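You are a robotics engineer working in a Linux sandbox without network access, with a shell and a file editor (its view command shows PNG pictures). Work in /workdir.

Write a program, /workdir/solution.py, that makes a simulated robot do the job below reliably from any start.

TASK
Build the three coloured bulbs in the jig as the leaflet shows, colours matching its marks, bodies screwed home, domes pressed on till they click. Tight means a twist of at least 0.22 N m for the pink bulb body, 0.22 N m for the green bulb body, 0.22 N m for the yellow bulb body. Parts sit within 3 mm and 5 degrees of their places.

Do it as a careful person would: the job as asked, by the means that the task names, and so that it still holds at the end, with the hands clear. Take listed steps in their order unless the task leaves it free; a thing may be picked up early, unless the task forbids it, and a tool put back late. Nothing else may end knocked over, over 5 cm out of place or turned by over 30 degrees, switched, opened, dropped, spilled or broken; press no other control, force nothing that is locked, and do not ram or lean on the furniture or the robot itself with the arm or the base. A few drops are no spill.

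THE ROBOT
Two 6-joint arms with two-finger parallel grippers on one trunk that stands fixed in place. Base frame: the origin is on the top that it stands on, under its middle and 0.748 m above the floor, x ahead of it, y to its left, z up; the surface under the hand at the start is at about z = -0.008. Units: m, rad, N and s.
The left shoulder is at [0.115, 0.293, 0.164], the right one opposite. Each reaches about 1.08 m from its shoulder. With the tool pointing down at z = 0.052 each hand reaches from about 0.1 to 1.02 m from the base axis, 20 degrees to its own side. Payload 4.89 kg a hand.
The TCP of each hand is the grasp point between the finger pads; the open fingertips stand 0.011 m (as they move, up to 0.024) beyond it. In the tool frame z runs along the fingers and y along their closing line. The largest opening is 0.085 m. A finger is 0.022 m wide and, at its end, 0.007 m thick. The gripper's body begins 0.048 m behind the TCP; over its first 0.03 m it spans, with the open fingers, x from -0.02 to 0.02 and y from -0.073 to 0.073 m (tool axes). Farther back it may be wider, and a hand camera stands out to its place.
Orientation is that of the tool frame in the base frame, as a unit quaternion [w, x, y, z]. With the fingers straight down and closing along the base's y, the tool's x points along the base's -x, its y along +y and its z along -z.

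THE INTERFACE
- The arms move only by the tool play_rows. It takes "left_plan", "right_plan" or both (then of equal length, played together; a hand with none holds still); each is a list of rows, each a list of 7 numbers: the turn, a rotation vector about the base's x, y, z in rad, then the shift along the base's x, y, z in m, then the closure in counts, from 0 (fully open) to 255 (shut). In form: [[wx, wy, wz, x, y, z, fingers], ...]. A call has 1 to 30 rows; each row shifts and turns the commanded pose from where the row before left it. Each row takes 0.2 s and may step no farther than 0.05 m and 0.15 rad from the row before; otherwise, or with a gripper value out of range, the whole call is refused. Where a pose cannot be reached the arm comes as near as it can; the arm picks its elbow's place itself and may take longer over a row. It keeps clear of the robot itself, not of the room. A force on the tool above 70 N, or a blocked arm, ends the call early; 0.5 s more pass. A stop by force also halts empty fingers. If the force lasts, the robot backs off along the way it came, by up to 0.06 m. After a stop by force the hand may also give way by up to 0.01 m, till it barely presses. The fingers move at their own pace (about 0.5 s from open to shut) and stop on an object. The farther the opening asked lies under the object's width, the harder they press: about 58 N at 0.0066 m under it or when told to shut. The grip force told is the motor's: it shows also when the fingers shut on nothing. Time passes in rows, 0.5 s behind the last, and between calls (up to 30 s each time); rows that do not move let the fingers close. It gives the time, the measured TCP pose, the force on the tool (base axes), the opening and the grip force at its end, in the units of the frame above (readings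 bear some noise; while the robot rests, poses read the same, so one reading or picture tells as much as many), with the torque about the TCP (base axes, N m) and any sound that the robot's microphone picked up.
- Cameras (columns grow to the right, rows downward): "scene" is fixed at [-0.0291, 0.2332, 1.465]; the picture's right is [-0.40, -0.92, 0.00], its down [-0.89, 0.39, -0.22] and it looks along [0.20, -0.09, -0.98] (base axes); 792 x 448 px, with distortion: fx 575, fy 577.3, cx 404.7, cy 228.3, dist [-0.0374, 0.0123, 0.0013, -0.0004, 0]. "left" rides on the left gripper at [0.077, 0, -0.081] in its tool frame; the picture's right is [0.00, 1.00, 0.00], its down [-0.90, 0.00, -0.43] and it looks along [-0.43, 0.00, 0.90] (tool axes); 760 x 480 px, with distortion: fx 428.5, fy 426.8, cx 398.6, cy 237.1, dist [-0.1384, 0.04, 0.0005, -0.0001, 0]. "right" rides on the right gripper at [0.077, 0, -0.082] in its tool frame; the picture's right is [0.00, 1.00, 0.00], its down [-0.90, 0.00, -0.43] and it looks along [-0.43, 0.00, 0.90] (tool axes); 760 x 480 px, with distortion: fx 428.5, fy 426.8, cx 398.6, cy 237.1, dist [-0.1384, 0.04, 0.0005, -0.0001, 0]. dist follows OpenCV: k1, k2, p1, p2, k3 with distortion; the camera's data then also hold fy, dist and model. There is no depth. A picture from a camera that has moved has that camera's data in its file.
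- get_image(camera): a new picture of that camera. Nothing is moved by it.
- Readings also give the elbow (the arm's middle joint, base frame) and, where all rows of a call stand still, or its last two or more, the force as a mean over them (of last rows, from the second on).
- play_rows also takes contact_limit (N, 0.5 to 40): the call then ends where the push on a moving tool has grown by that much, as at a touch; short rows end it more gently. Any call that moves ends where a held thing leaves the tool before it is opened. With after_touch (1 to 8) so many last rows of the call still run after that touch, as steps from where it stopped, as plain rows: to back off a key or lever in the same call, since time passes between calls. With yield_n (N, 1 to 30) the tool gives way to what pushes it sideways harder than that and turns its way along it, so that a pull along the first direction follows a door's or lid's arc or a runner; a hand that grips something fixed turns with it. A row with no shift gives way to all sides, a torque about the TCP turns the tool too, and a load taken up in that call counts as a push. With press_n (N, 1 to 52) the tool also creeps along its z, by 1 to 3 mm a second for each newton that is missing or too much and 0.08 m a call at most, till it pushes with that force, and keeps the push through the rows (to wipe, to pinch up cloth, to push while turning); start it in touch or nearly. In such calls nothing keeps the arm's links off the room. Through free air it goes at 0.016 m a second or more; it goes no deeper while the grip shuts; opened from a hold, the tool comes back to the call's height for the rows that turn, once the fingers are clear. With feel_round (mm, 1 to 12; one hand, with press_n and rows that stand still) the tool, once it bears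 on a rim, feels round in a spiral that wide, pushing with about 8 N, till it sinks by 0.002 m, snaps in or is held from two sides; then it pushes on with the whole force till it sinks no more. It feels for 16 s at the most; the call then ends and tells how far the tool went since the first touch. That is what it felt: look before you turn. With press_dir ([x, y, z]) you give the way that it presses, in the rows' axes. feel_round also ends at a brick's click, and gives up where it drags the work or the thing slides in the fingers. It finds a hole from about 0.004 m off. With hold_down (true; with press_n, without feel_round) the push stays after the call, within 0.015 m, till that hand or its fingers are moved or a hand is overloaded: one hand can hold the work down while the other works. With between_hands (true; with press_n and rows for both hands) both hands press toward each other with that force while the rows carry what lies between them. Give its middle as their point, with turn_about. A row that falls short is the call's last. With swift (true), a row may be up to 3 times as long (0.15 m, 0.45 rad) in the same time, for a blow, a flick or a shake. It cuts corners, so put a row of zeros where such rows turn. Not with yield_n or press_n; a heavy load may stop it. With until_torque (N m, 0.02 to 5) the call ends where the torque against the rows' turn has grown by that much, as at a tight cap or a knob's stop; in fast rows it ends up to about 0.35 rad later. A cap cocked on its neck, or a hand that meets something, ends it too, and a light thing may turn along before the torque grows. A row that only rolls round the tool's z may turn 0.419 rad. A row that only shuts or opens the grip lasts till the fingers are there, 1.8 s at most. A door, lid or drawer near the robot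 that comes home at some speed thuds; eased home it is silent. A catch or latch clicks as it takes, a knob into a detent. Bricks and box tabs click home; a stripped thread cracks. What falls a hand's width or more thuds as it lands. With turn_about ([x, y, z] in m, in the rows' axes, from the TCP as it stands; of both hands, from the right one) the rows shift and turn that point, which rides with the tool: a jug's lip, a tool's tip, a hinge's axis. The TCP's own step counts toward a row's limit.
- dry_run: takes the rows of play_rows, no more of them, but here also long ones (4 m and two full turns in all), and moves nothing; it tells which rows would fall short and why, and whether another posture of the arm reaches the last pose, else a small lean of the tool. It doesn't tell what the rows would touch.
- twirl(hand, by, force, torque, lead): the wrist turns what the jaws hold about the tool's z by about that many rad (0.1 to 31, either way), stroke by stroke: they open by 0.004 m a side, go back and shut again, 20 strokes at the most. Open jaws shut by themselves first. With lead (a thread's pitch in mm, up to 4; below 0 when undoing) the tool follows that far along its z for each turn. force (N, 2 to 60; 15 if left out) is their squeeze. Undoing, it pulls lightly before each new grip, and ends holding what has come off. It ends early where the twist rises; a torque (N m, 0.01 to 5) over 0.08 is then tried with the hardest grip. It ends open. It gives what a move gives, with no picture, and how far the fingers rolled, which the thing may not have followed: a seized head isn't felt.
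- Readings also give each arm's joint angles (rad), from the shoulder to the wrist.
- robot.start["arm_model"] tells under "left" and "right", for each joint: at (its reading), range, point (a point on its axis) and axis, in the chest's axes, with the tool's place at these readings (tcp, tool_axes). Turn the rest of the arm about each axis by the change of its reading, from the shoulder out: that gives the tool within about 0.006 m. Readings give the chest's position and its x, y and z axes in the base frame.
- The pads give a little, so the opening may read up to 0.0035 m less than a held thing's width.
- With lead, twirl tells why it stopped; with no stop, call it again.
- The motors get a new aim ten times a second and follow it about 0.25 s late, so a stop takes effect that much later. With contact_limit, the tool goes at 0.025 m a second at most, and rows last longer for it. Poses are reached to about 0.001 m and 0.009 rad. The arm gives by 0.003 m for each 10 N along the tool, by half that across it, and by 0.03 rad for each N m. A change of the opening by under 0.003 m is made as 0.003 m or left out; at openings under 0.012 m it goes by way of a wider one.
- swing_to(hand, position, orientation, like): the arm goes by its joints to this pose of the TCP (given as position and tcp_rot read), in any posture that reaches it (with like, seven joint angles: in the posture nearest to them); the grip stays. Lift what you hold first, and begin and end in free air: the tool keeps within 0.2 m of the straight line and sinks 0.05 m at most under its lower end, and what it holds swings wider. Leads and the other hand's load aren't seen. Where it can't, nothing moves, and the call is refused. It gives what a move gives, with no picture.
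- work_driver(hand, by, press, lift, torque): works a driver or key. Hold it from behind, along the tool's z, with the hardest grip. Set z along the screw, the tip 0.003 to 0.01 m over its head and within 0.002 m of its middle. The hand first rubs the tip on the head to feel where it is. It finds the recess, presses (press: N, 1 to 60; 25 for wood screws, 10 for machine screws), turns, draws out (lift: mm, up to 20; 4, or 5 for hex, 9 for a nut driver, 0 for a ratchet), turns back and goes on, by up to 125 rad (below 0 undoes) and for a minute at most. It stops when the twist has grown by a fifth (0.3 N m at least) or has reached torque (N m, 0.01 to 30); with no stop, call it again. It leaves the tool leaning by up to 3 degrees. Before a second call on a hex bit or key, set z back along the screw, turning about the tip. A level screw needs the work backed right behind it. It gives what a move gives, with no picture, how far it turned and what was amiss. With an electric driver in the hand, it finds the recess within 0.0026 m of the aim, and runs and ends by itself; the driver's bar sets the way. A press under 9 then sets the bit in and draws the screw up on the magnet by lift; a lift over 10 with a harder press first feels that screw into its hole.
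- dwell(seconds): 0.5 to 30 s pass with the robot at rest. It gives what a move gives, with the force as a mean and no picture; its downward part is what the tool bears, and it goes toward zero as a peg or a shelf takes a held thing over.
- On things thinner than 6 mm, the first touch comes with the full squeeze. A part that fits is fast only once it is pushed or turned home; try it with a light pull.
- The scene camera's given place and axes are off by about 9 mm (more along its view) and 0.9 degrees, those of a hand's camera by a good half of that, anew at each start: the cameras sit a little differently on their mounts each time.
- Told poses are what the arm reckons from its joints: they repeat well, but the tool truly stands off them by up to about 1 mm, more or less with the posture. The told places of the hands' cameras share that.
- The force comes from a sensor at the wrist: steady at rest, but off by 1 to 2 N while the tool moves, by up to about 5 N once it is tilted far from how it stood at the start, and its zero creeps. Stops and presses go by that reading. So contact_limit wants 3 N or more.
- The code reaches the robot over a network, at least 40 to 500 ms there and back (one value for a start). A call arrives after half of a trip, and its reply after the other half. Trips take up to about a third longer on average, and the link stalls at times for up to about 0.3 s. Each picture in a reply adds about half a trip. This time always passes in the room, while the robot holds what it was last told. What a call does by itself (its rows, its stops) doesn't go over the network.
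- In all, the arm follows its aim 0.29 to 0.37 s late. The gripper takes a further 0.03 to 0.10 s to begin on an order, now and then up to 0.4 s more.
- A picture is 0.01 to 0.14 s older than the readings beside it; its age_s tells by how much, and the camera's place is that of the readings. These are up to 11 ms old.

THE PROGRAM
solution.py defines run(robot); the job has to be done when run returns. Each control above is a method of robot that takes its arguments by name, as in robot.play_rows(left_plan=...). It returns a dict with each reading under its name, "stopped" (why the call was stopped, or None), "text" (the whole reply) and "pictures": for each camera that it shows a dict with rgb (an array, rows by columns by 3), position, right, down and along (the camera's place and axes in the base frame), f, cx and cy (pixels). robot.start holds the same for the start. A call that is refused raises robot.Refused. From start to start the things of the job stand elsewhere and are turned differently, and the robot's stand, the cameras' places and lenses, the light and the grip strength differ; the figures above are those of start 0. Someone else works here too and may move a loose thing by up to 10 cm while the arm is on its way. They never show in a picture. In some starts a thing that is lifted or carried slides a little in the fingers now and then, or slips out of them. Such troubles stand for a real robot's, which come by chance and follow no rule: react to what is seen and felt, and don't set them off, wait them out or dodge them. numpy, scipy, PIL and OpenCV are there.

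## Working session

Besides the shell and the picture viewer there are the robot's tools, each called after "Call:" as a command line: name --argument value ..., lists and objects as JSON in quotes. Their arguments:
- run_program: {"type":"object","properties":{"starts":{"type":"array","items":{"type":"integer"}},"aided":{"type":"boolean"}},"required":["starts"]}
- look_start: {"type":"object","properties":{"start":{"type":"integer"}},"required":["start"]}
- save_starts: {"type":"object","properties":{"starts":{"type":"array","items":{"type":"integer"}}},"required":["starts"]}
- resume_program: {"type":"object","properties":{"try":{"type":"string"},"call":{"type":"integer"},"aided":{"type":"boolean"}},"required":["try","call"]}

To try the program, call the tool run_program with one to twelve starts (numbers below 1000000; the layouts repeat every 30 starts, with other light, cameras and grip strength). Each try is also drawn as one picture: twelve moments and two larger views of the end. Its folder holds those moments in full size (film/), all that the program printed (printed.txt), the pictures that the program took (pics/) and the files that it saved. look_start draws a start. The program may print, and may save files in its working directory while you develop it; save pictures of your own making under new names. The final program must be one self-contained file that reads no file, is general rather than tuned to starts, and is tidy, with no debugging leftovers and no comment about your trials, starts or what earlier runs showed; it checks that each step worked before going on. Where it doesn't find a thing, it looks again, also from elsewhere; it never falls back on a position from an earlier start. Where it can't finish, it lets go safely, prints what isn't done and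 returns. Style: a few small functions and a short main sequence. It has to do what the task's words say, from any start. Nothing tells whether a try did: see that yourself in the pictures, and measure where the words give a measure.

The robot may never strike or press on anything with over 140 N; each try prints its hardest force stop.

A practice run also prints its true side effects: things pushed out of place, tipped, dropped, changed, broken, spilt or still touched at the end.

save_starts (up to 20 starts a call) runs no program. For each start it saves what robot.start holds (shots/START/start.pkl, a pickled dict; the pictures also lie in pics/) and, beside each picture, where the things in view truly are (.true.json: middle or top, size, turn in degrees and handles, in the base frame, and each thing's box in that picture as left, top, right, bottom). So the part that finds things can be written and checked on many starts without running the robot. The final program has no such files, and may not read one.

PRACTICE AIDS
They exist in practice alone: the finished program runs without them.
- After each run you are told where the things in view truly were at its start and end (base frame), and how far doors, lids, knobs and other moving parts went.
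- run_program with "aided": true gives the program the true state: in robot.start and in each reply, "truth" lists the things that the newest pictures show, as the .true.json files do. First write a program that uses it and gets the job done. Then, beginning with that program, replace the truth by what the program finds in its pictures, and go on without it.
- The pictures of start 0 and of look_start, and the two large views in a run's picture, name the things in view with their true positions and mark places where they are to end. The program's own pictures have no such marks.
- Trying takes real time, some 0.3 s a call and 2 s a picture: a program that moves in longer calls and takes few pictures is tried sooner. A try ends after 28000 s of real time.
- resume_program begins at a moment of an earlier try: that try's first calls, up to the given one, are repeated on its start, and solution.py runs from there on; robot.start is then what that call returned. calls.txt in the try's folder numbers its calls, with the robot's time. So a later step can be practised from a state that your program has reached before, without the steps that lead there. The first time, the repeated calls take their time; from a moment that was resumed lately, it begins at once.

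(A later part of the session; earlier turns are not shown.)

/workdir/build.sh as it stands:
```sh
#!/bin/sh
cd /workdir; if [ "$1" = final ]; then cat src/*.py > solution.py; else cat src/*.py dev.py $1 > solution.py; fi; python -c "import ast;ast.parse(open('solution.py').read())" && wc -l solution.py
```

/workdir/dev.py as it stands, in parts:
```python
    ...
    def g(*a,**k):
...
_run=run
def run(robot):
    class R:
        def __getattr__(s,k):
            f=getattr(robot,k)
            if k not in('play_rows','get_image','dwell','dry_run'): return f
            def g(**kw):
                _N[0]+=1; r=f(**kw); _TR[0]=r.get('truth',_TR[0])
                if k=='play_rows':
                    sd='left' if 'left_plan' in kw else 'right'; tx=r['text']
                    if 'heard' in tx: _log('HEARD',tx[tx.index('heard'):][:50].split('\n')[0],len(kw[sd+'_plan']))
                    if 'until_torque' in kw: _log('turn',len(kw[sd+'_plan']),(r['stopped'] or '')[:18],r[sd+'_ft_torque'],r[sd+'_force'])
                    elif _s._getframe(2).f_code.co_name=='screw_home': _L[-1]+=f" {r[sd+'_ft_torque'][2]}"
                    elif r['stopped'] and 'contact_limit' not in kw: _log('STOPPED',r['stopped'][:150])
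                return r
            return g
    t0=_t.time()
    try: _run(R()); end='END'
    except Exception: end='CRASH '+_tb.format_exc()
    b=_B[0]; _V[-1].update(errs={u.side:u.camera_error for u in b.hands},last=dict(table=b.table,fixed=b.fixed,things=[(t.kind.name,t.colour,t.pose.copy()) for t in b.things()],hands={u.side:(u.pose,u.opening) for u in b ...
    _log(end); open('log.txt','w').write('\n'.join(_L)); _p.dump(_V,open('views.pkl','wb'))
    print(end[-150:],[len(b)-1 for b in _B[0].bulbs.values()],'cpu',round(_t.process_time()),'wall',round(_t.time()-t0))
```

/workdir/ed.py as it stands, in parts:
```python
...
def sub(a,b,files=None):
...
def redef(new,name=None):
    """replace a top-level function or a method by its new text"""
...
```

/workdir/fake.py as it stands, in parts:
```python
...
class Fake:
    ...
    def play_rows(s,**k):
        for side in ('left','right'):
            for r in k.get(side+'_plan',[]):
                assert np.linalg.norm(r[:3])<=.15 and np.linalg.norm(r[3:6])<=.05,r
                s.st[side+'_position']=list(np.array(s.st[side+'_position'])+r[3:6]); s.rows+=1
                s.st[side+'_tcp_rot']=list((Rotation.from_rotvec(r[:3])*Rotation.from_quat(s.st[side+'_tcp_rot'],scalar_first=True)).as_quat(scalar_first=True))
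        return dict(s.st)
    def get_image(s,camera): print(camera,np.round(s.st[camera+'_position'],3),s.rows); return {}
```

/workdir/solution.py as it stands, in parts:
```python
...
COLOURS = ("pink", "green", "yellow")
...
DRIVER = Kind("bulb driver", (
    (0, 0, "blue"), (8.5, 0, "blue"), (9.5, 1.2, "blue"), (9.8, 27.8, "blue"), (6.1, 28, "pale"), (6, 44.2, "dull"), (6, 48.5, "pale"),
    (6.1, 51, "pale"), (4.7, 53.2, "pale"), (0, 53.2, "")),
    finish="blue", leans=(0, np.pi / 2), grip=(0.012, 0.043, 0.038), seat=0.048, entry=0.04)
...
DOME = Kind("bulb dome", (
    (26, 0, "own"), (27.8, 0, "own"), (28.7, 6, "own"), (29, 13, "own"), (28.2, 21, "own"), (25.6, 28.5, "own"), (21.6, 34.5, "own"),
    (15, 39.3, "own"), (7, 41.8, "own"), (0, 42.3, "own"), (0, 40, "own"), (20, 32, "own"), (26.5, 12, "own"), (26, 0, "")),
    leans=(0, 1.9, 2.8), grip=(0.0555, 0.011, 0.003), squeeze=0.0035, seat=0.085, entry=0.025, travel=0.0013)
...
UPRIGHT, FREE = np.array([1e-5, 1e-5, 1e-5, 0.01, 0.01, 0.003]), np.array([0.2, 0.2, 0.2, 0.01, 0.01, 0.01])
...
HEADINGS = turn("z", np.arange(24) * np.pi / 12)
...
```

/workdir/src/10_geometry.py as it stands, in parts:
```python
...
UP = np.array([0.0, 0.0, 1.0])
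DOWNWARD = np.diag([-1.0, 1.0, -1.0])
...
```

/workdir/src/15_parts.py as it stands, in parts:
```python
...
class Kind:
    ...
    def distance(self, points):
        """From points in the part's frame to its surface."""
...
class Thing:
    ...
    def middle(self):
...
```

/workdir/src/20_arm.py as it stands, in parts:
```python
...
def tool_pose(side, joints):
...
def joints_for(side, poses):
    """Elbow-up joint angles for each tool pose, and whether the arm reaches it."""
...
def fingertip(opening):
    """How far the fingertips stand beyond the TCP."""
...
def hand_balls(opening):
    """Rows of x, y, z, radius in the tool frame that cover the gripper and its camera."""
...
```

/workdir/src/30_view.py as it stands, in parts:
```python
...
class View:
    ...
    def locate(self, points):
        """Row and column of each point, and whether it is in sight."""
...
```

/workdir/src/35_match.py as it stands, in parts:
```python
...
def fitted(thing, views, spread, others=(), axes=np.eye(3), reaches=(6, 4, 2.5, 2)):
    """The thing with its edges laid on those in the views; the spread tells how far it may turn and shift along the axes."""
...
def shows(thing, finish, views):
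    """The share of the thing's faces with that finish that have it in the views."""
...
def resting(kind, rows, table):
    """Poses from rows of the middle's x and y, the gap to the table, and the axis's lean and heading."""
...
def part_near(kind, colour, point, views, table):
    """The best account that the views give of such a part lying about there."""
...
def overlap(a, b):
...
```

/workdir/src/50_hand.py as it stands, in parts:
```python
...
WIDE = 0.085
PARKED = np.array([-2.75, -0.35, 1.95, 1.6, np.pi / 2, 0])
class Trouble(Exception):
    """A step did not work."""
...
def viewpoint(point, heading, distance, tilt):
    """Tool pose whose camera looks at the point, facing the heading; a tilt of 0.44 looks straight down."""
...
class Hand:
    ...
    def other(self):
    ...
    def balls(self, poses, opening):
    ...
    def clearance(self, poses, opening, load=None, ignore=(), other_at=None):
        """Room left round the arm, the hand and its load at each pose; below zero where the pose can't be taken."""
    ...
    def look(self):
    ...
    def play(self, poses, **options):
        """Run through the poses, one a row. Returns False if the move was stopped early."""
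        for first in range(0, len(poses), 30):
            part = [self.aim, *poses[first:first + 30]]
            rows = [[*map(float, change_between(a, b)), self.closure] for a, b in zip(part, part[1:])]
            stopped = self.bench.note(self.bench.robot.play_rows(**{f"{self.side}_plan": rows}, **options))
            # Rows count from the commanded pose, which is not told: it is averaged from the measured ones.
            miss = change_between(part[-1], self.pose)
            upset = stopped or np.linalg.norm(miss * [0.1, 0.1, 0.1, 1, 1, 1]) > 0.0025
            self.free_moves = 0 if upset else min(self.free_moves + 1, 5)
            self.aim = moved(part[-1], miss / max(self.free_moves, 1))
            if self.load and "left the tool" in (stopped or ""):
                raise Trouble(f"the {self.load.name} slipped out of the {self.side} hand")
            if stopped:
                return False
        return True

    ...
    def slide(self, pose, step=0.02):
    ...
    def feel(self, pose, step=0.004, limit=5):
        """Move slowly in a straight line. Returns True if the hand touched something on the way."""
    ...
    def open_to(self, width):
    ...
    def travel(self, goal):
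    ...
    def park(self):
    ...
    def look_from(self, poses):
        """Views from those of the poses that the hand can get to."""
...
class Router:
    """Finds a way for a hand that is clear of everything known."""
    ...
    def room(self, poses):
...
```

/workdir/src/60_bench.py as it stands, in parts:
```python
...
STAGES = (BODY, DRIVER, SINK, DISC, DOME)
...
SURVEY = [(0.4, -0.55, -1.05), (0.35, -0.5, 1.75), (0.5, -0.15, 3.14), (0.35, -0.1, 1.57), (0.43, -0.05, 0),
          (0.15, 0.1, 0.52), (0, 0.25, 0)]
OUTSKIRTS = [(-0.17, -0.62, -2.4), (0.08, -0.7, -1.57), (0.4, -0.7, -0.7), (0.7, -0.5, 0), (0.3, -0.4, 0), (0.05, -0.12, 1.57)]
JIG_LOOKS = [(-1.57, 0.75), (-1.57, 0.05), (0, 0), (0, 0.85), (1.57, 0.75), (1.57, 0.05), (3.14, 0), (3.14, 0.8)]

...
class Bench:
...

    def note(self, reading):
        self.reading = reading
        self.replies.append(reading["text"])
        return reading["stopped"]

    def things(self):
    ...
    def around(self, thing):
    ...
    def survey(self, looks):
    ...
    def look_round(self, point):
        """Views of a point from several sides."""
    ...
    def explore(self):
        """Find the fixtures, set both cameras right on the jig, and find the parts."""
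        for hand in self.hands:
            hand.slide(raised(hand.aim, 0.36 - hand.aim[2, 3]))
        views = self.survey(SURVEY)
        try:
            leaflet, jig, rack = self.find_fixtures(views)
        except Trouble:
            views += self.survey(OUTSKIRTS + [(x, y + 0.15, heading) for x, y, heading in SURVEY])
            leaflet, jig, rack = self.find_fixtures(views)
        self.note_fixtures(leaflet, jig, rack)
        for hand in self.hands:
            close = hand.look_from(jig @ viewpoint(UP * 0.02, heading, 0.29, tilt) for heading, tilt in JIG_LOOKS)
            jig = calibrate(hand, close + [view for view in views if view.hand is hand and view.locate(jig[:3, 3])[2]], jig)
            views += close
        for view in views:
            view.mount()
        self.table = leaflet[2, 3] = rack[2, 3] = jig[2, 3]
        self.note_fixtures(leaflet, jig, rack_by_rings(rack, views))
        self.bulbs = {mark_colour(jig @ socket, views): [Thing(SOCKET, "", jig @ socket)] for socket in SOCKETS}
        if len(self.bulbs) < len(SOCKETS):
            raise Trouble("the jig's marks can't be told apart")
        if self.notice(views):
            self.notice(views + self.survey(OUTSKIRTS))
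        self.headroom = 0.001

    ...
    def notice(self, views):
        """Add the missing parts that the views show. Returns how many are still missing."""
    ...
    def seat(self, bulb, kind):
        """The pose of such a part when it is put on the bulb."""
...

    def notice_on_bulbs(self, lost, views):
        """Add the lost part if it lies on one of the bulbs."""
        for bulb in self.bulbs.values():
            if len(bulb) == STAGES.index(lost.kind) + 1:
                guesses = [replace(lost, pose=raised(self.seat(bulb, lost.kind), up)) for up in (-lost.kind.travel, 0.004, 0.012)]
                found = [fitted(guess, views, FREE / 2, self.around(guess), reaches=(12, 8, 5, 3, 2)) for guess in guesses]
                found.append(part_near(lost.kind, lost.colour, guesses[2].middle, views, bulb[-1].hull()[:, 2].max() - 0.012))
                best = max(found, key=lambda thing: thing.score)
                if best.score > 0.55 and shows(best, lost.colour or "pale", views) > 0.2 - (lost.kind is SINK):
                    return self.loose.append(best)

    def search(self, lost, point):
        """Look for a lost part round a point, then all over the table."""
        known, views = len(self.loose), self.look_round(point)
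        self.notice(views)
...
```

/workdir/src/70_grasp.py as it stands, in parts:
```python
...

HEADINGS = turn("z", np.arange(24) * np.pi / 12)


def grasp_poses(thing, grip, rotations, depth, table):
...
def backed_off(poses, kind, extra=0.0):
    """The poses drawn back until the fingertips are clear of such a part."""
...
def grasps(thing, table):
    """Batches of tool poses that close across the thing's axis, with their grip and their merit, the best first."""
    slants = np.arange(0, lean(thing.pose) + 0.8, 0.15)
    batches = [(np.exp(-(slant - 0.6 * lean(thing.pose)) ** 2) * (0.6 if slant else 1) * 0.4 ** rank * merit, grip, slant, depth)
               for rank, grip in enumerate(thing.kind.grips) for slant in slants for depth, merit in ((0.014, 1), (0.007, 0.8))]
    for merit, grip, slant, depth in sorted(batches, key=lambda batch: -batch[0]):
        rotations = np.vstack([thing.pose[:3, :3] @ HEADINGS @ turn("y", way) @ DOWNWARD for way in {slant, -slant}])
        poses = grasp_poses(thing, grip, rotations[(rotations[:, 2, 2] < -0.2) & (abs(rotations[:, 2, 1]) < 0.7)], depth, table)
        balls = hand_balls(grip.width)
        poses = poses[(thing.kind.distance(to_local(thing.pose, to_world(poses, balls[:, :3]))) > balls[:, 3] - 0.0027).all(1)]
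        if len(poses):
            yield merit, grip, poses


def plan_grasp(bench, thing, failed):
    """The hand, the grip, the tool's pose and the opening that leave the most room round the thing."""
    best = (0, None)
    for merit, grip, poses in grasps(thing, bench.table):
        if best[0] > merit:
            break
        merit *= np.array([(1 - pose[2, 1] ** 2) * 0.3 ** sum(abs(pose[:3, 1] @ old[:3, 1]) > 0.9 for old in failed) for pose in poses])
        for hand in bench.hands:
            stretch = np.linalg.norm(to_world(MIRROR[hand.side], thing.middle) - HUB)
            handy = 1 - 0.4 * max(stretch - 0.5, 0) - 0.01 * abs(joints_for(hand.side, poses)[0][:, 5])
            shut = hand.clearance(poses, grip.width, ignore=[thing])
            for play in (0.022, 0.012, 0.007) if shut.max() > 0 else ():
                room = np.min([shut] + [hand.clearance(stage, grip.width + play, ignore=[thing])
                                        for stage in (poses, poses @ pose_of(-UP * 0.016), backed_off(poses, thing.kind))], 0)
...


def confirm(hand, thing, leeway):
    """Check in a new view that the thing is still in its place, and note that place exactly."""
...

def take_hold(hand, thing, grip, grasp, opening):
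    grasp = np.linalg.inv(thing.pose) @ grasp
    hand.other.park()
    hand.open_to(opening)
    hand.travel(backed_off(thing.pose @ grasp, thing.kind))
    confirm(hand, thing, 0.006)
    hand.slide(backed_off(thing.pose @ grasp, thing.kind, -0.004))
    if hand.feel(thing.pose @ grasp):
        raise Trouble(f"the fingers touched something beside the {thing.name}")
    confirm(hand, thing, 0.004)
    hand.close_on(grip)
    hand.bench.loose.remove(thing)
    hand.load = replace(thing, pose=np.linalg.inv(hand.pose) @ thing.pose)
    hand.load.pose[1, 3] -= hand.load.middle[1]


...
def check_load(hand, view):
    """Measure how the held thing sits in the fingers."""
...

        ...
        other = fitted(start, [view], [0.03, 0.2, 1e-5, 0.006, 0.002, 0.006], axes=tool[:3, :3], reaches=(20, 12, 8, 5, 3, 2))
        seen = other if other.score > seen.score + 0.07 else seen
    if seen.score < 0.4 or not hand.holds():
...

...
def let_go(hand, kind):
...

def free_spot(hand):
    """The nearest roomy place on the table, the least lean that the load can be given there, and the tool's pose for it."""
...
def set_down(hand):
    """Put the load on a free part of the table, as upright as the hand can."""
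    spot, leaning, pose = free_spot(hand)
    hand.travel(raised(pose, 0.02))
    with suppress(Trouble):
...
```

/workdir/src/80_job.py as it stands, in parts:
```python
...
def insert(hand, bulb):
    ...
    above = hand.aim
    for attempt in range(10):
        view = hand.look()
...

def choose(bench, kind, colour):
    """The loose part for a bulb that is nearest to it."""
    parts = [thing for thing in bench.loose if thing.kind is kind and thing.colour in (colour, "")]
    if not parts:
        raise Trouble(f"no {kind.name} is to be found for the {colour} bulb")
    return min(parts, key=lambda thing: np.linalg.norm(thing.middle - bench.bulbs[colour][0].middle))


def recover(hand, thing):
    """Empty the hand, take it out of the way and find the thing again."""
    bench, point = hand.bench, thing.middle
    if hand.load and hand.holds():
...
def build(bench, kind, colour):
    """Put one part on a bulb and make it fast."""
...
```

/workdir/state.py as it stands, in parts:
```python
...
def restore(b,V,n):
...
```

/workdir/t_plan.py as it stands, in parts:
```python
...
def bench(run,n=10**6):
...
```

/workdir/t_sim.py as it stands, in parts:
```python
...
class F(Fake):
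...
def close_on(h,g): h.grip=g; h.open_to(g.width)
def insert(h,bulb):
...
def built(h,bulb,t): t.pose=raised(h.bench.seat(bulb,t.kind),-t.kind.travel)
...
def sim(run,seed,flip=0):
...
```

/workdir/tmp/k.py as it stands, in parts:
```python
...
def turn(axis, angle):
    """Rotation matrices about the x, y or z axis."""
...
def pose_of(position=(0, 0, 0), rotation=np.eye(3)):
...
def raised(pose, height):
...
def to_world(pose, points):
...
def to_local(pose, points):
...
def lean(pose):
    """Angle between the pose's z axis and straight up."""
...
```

View /workdir/tmp/s.png

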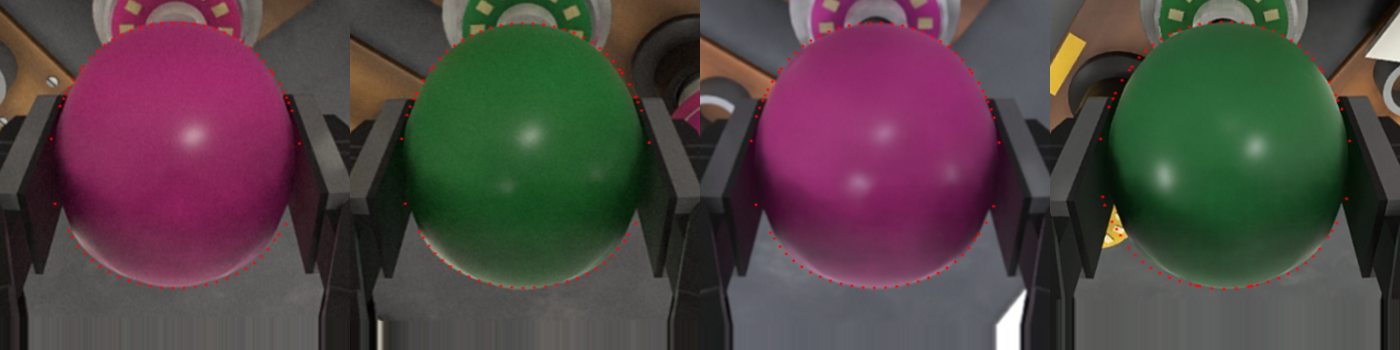

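```bash
cd /workdir && python - <<'E'
from ed import *
sub('seen.score + 0.07 else seen','seen.score + (0.2 if load.kind is DOME else 0.07) else seen')
sub('for attempt in range(10):','for attempt in range(6):')
sub('''        balls = hand_balls(grip.width)
        poses = poses[(thing.kind.distance(to_local(thing.pose, to_world(poses, balls[:, :3]))) > balls[:, 3] - 0.0027).all(1)]
        if len(poses):
            yield merit, grip, poses
''','''        balls = hand_balls(grip.width)
        centres = to_local(thing.pose, to_world(poses, balls[:, :3]))
        fits = (thing.kind.distance(centres) > balls[:, 3] - 0.0027).all(1)
        stands = (centres[:, -3:, 2] > balls[-3:, 3] + 0.012).all(1) | (slant > UPSIDE_DOWN)
        if fits.any():
            yield merit, grip, poses[fits], (np.where(stands, 1, 0.4) * (1 - poses[:, 2, 1] ** 2))[fits]
''')
sub('''    """Batches of tool poses that close across the thing's axis, with their grip and their merit, the best first."""
    slants = np.arange(0, lean(thing.pose) + 0.8, 0.15)
    batches = [(np.exp(-(slant - 0.6 * lean(thing.pose)) ** 2)''','''    """Batches of grasps across the thing's axis, the best first: their merit, grip, tool poses and each pose's share of the merit."""
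    slants = np.arange(0, min(lean(thing.pose) + 0.8, 3.15), np.pi / 20)
    best = lean(thing.pose) * (1 if lean(thing.pose) > UPSIDE_DOWN else 0.6)
    batches = [(np.exp(-(slant - best) ** 2)''')
sub('''    for merit, grip, poses in grasps''','''    for merit, grip, poses, shares in grasps''')
sub('''merit *= np.array([(1 - pose[2, 1] ** 2) * 0.3 ** sum(abs(pose[:3, 1] @ old[:3, 1]) > 0.9 for old in failed) for pose in poses])''',
 '''merit *= shares * 0.3 ** sum(abs(poses[:, :3, 1] @ old[:3, 1]) > 0.9 for old in failed)''')
sub('''HEADINGS = turn("z", np.arange(24) * np.pi / 12)
''','''HEADINGS = turn("z", np.arange(24) * np.pi / 12)
UPSIDE_DOWN = 1.75
''')
redef('''
def take_hold(hand, thing, grip, grasp, opening):
    grasp = np.linalg.inv(thing.pose) @ grasp
    hand.open_to(opening)
    hand.travel(backed_off(thing.pose @ grasp, thing.kind))
    confirm(hand, thing, 0.006)
    hand.slide(backed_off(thing.pose @ grasp, thing.kind, -0.004))
    if hand.feel(thing.pose @ grasp):
        raise Trouble(f"the fingers touched something beside the {thing.name}")
    confirm(hand, thing, 0.004)
    hand.close_on(grip)
    hand.load = replace(thing, pose=np.linalg.inv(hand.pose) @ thing.pose)
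    hand.load.pose[1, 3] -= hand.load.middle[1]
''')
sub('''def free_spot(''','''def hand_over(giver):
    """Pass a load that is held from its foot's side to the other hand, which takes it from the top."""
    taker, load, grip = giver.other, giver.load, giver.load.kind.grips[0]
    crosswise = turn("z", np.arctan2(load.pose[1, 1], load.pose[1, 0])) @ HEADINGS[::12] @ DOWNWARD
    holds = pose_of(UP * (grip.lowest + fingertip(grip.width)), crosswise)
    meetings = pose_of([0.31, 0, 0.3], (HEADINGS[:, None] @ turn("y", np.pi / 2) @ HEADINGS[::2]).reshape(-1, 3, 3))

    def ease(hand, poses):
        return np.minimum(hand.clearance(poses, WIDE), 0.04) * np.sin(joints_for(hand.side, poses)[0][:, 4])
    eases = np.minimum(ease(giver, meetings @ np.linalg.inv(load.pose)),
                       [np.minimum(ease(taker, meetings @ hold), ease(taker, meetings @ backed_off(hold, load.kind))) for hold in holds])
    hold, meeting = np.unravel_index(eases.argmax(), eases.shape)
    giver.travel(meetings[meeting] @ np.linalg.inv(load.pose))
    check_load(giver, giver.look())
    thing = replace(load, pose=giver.pose @ load.pose)
    try:
        take_hold(taker, thing, grip, thing.pose @ holds[hold], grip.width + 0.022)
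    finally:
        spare = giver if taker.load else taker
        let_go(spare, load.kind)
        spare.park()
    return taker


def free_spot(''')
sub('''    spot, leaning, pose = free_spot(hand)
''','''    if hand.load.pose[2, 2] > -np.cos(UPSIDE_DOWN):
        hand = hand_over(hand)
    spot, leaning, pose = free_spot(hand)
''')
sub('''            take_hold(hand, thing, grip, grasp, opening)
''','''            hand.other.park()
            take_hold(hand, thing, grip, grasp, opening)
            bench.loose.remove(thing)
''')
E
export OMP_NUM_THREADS=1 OPENBLAS_NUM_THREADS=1; (python t_sim.py 016_start9,016_start15,016_start20 0.3 5 6 > tmp/a.txt 2>&1 &  python t_sim.py 016_start3,015_start0,015_start5 0.3 5 6 > tmp/b.txt 2>&1; wait); cat tmp/a.txt tmp/b.txt | sed -e 's/\[down[^]]*rel0 lean0\]/H/g; s/\[down[^]]*lean0\]/d/g; s/down \(pink\|green\|yellow\)* *\(bulb\|light\|heat\)//g' | cut -c1-250
```

```text
016_start9 5 [ driver g0.012 rel90 lean1.2]Trying again: the right hand has no room there.
FAIL the right hand has no room there heat sink [ 0.3485  0.2028 -0.0005] 3.1
016_start9 6 dddok rows 2038 8s
016_start15 5 Trying again: the right hand has no room there.
FAIL the right hand has no room there heat sink [ 0.51    0.0244 -0.0001] 3.1
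016_start15 6 Trying again: the right hand has no room there.
FAIL the right hand has no room there heat sink [ 0.1285  0.1601 -0.0001] 3.1
016_start20 5 dTrying again: the right hand has no room there.
FAIL the right hand has no room there heat sink [ 0.4216  0.259  -0.    ] 3.1
016_start20 6 H[rrt 0s]Trying again: the left hand has no room there.
FAIL the left hand has no room there green light disc [ 0.424  -0.3967 -0.0015] 3.1
/workdir/t_sim.py:18: RuntimeWarning: invalid value encountered in arccos
  def fs(h): r=_fs(h); print(f'[down {h.load.name} g{h.grip.width} rel{np.degrees(np.arccos(-h.load.pose[2,2])):.0f} lean{r[1]}]',end=''); return r
016_start3 5 ddTrying again: the left hand has no room there.
FAIL the left hand has no room there heat sink [0.2222 0.2817 0.0044] 3.1
016_start3 6 dTrying again: the left hand has no room there.
FAIL the left hand has no room there yellow light disc [ 0.332  -0.1431  0.0029] 3.1
015_start0 5 dddTrying again: the left hand has no room there.
FAIL the left hand has no room there green bulb dome [ 0.0054 -0.1946  0.0143] 2.8
015_start0 6 [rrt 0s]Trying again: the right hand has no room there.
FAIL the right hand has no room there heat sink [ 0.3813  0.4192 -0.0003] 3.1
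015_start5 5 dddTrying again: the left hand has no room there.
FAIL the left hand has no room there yellow bulb dome [ 0.4565 -0.3302  0.0147] 2.8
015_start5 6 Trying again: the right hand has no room there.
FAIL the right hand has no room there heat sink [0.3667 0.3719 0.0001] 3.1
```

```bash
cd /workdir && python - <<'E'
from ed import *
sub('(centres[:, -3:, 2] > balls[-3:, 3] + 0.012)','(centres[:, -9:, 2] > balls[-9:, 3] + 0.012)')
E
cat > tmp/d.py <<'E'
import sys; sys.path.insert(0,'.')
from t_sim import *
_way=Router.way
def way(r):
    if r.tight[1]<-.005:
        h=r.hand; g=r.ends[1]; c,ra=h.balls(g[None],h.opening); c2,r2=h.other.balls(h.other.pose[None],h.other.opening)
        D=np.linalg.norm(c[0][:,None]-c2[0],axis=-1)-ra[:,None]-r2
        print(h.side,g,h.other.pose,r.tight,h.clearance(g[None],h.opening),np.unravel_index(D.argmin(),D.shape),D.min(),joints_for(h.side,g[None]),h.load)
    return _way(r)
Router.way=way
sim('016_start15',5,.3)
E
python tmp/d.py
```

```text
016_start15 5 right [[-0.5     0.866  -0.      0.31  ]
 [ 0.     -0.     -1.      0.0635]
 [-0.866  -0.5    -0.      0.3   ]
 [ 0.      0.      0.      1.    ]] [[ 0.866  -0.5     0.      0.31  ]
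 [ 0.      0.      1.     -0.0094]
 [-0.5    -0.866   0.      0.3   ]
 [ 0.      0.      0.      1.    ]] [ 0.0866 -0.013 ] [0.0669] (np.int64(19), np.int64(20)) -0.050281165185722926 (array([[ 1.0634,  1.0279,  0.5001, -0.0427,  2.0782,  2.618 ]]), array([ True])) None
Trying again: the right hand has no room there.
FAIL the right hand has no room there heat sink [ 0.51    0.0244 -0.0001] 3.1
```

```bash
cd /workdir && python - <<'E'
from ed import *
redef('''
def meeting_place(giver, holds):
    """A pose for the giver at which the other hand gets at the load with ease, and which of the holds that one takes."""
    def ease(hand, poses, other_at=None):
        return np.minimum(hand.clearance(poses, WIDE, other_at=other_at), 0.04) * np.sin(joints_for(hand.side, poses)[0][:, 4])
    places = pose_of([0.31, 0, 0.3], (HEADINGS[:, None] @ turn("y", np.pi / 2) @ HEADINGS[::2]).reshape(-1, 3, 3))
    offers = places @ np.linalg.inv(giver.load.pose)
    choices = [(min(own, ease(giver.other, place @ hold[None])[0], ease(giver.other, place @ raised(hold, 0.08)[None], offer)[0]), offer, hold)
               for place, offer, own in zip(places, offers, ease(giver, offers)) if own > 0 for hold in holds]
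    return max(choices, key=lambda choice: choice[0])[1:]


def hand_over(giver):
    """Pass a load that is held from its foot's side to the other hand, which takes it from the top."""
    taker, load, grip = giver.other, giver.load, giver.load.kind.grips[0]
    crosswise = turn("z", np.arctan2(load.pose[1, 1], load.pose[1, 0])) @ HEADINGS[::12] @ DOWNWARD
    offer, hold = meeting_place(giver, pose_of(UP * (grip.lowest + fingertip(grip.width)), crosswise))
    giver.travel(offer)
    check_load(giver, giver.look())
    thing = replace(load, pose=giver.pose @ load.pose)
    try:
        take_hold(taker, thing, grip, thing.pose @ hold, grip.width + 0.022)
    finally:
        spare = giver if taker.load else taker
        let_go(spare, load.kind)
        spare.park()
    return taker
''','def hand_over')
E
export OMP_NUM_THREADS=1 OPENBLAS_NUM_THREADS=1; (python -W ignore t_sim.py 016_start9,016_start15,016_start20 0.3 5 6 > tmp/a.txt 2>&1 &  python -W ignore t_sim.py 016_start3,015_start0,015_start5 0.3 5 6 > tmp/b.txt 2>&1; wait); cat tmp/a.txt tmp/b.txt | sed -e 's/\[down[^]]*rel\(0\|nan\) lean0\]/H/g; s/\[down[^]]*lean0\]/d/g; s/down \(pink\|green\|yellow\)* *\(bulb\|light\|heat\)//g; s/.rrt .s.//g' | cut -c1-250
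```

```text
016_start9 5 Trying again: the right hand has no room there.
FAIL the right hand has no room there bulb driver [ 0.1813 -0.1666  0.0018] 1.6
016_start9 6 dddok rows 2038 7s
016_start15 5 Hok rows 2031 8s
016_start15 6 HHok rows 1940 10s
016_start20 5 dHdok rows 2102 11s
016_start20 6 HHdHok rows 2584 14s
016_start3 5 ddHok rows 2055 9s
016_start3 6 HHok rows 2520 11s
015_start0 5 dddHok rows 2559 11s
015_start0 6 HFAIL no hand can get at the green light disc green light disc [ 0.3563 -0.2023  0.0036] 2.4
015_start5 5 dddHok rows 2372 10s
015_start5 6 HHHok rows 2499 13s
```

```bash
cd /workdir && python - <<'E'
from ed import *
sub('| (slant > UPSIDE_DOWN)','| (min(slant, best) > UPSIDE_DOWN)')
from t_plan import *
b,V=bench('016_start3',100)
t=Thing(DRIVER,'',resting(DRIVER,np.array([.45,.35,0,np.pi/2,1.]),b.table))
for m,g,P,s in list(grasps(t,b.table))[:22]: print(round(m,2),g.width,round(np.degrees(np.arccos(-P[0,:3,2]@t.pose[:3,2]))),len(P),s.max().round(2),max((np.tanh(h.clearance(P,g.width+.02)/.006)*s).max() for h in b.hands).round(2),end=' | ')
E
```

```text
0.6 0.012 54 2 1.0 1.0 | 0.59 0.012 45 6 1.0 1.0 | 0.54 0.012 36 6 1.0 1.0 | 0.48 0.012 27 10 1.0 1.0 | 0.48 0.012 81 2 1.0 1.0 | 0.48 0.012 54 10 1.0 1.0 | 0.47 0.012 45 10 1.0 1.0 | 0.47 0.012 63 10 1.0 1.0 | 0.43 0.012 36 10 1.0 1.0 | 0.43 0.012 72 10 1.0 1.0 | 0.4 0.012 18 10 1.0 -0.75 | 0.4 0.012 90 6 0.4 0.4 | 0.38 0.012 27 10 1.0 1.0 | 0.38 0.012 81 10 1.0 1.0 | 0.32 0.012 99 6 0.4 0.4 | 0.32 0.012 18 10 1.0 -0.75 | 0.32 0.012 90 10 0.4 0.4 | 0.26 0.012 99 10 0.4 0.4 | 0.25 0.012 108 6 0.4 0.4 | 0.24 0.0194 54 6 1.0 1.0 | 0.23 0.0194 45 6 1.0 0.4 | 0.23 0.0194 63 6 1.0 1.0 | 
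```

```bash
cd /workdir && python - <<'E'
from ed import *
sub('''    batches = [(np.exp''','''    grips = thing.kind.grips if lean(thing.pose) < 0.1 else sorted(thing.kind.grips, key=lambda grip: -grip.width)
    batches = [(np.exp''')
sub('enumerate(thing.kind.grips)','enumerate(grips)')
sub('''            stopped = self.bench.note(self.bench.robot.play_rows(**{f"{self.side}_plan": rows}, **options))
''','''            stopped = self.bench.play_rows(**{f"{self.side}_plan": rows}, **options)
''')
redef('''
    def play_rows(self, **arguments):
        try:
            self.reading = self.robot.play_rows(**arguments)
        except self.robot.Refused as refusal:
            raise Trouble(f"a move was refused: {refusal}") from refusal
        self.replies.append(self.reading["text"])
        return self.reading["stopped"]
''','    def note(')
sub("_s._getframe(2).f_code.co_name=='screw_home'","_s._getframe(3).f_code.co_name=='screw_home'",['dev.py'])
redef('''
    def notice_on_bulbs(self, lost, views):
        """Add the lost part if it lies on one of the bulbs."""
        found = []
        for bulb in self.bulbs.values():
            top = to_world(bulb[-1].pose, UP * bulb[-1].kind.height)
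            found.append(part_near(lost.kind, lost.colour, top, views, top[2] - 0.02))
            if len(bulb) == STAGES.index(lost.kind) + 1:
                guesses = [replace(lost, pose=raised(self.seat(bulb, lost.kind), up)) for up in (-lost.kind.travel, 0.004, 0.012)]
                found += [fitted(guess, views, FREE / 2, self.around(guess), reaches=(12, 8, 5, 3, 2)) for guess in guesses]
        found = [thing for thing in found if thing.score > 0.55 and (not lost.colour or shows(thing, lost.colour, views) > 0.2)
                 and not any(other.kind is lost.kind and overlap(thing, other) for other in self.things())]
        self.loose += sorted(found, key=lambda thing: thing.score)[-1:]
''')
redef('''
def choose(bench, kind, colour):
    """The loose part for a bulb that is nearest to it."""
    for looks in (SECOND_SURVEY, None):
        parts = [thing for thing in bench.loose if thing.kind is kind and thing.colour in (colour, "")]
        if parts:
            return min(parts, key=lambda thing: np.linalg.norm(thing.middle - bench.bulbs[colour][0].middle))
        if looks:
            bench.notice(bench.survey(looks))
    raise Trouble(f"no {kind.name} is to be found for the {colour} bulb")
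''')
sub('OUTSKIRTS + [(x, y + 0.15, heading) for x, y, heading in SURVEY]','SECOND_SURVEY')
sub('JIG_LOOKS = ','SECOND_SURVEY = [(x + 0.03, y + 0.1, heading + 0.4) for x, y, heading in OUTSKIRTS + SURVEY]\nJIG_LOOKS = ')
redef('''
def build_stage(bench, kind):
    """Add that kind of part to each bulb that is ready for it; parts that lie by the jig come first, while there is room."""
    lying = [thing.colour for thing in bench.loose if thing.kind is kind and lean(thing.pose) > 0.1]
    for colour in sorted(COLOURS, key=lambda colour: colour not in lying):
        if len(bench.bulbs[colour]) == STAGES.index(kind) + 1:
            try:
                build(bench, kind, colour)
            except Trouble as trouble:
                print(f"Giving up the {colour} bulb: {trouble}.")
                withdraw(bench)


def withdraw(bench):
    """Empty the hands and take them clear of the work."""
    for hand in bench.hands:
        with suppress(Trouble):
            if hand.load:
                set_down(hand)
        with suppress(Trouble):
            hand.park()


def run(robot):
    bench = Bench(robot)
    try:
        bench.explore()
        for kind in STAGES:
            build_stage(bench, kind)
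    except Trouble as trouble:
        print(f"Giving up: {trouble}.")
    withdraw(bench)
    undone = [f"the {colour} bulb's {kind.name}" for colour in COLOURS for kind in STAGES[len(bench.bulbs.get(colour, [])[1:]):]]
    print(f"Not done: {', '.join(undone)}." if undone else "All three bulbs are built.")
''','def run(')
sub("    print(end[-150:],","    LF=[t['centre'] for v in _V for t in v['truth'] if t['name']=='leaflet']\n    print(end[-150:],'leaflet moved',np.ptp(LF,axis=0).max().round(3) if LF else '?',",['dev.py'])
E
./build.sh && python t_sim.py 016_start3 0 0 && sed -n 1,12p t_route.py
```

```text
1427 solution.py
016_start3 0 ok rows 1527 6s
from lab import *
from fake import Fake
import os
Hand.look=lambda s:1
wr=Router.winding_route; cnt=[0]
def w(s): cnt[0]+=1; return wr(s)
Router.winding_route=w
for n in sorted(map(int,os.listdir('shots')))[:40]:
    b=Bench(Fake(n)); t=time.time(); cnt[0]=0
    for h in b.hands: h.slide(raised(h.aim,.36-h.aim[2,3]))
    try: print(n,len(b.survey(SURVEY)),b.robot.rows,cnt[0],round(time.time()-t,1),end=' | ')
    except Trouble as e: print(n,e)
```

```bash
cd /workdir && sed -i 's/        return dict(s.st)/        return dict(s.st,stopped=None,text="")/' fake.py && sed -i 's/print(n,len(b.survey(SURVEY)),b.robot.rows,cnt\[0\],round(time.time()-t,1),end=. | .)/print(len(b.survey(SURVEY)),cnt[0],end="|")/' t_route.py && python t_route.py; python - <<'E'
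from t_sim import *
for run in ('016_start20','016_start3'):
    V=pickle.load(open(f'runs/{run}/views.pkl','rb')); f=F(0); f.sq={}
    for s in('left','right'):
        p=tool_pose(s,PARKED); f.st[s+'_position']=p[:3,3]; f.st[s+'_tcp_rot']=Rotation.from_matrix(p[:3,:3]).as_quat(scalar_first=True)
    f.start=dict(f.st); b=Bench(f); restore(b,V,100)
    print([(len(b.survey(L)),2*len(L)) for L in (SURVEY,OUTSKIRTS,SECOND_SURVEY)],[len(b.look_round(t.middle)) for t in b.loose])
E
```

```text
14 0|14 0|14 0|14 0|14 0|14 0|14 0|14 0|14 0|14 0|14 0|14 0|14 0|14 0|14 0|14 0|14 0|14 0|14 0|14 0|14 0|14 0|14 0|14 0|14 0|14 0|14 0|14 0|14 0|14 0|14 0|14 0|14 0|14 0|14 0|14 0|14 0|14 0|14 0|14 0|[(14, 14), (10, 12), (16, 26)] [4, 3, 4, 4, 4, 4, 4, 3, 4, 4, 0, 4, 3, 2]
[(14, 14), (10, 12), (16, 26)] [4, 4, 4, 3, 3, 4, 3, 4, 3, 3, 3, 3, 6, 3]
```

```bash
cd /workdir && python - <<'E'
from ed import *
redef('''
    def look_round(self, point):
        """Views of a point from several sides."""
        views = []
        for distance, tilt, headings in ((0.33, 0, (-2.4, -0.8, 0.8, 2.4)), (0.36, 0.7, (-1.6, 0, 1.6, 3.1)), (0.42, -0.2, (-1.6, 0, 1.6, 3.1))):
            for hand in sorted(self.hands, key=lambda hand: np.linalg.norm(hand.pose[:3, 3] - point)):
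                if sum(view.locate(point)[2] for view in views) < 3:
                    views += hand.look_from(viewpoint(point, heading, distance, tilt) for heading in headings)
        return views
''')
E
./build.sh
```

```text
1428 solution.py
```

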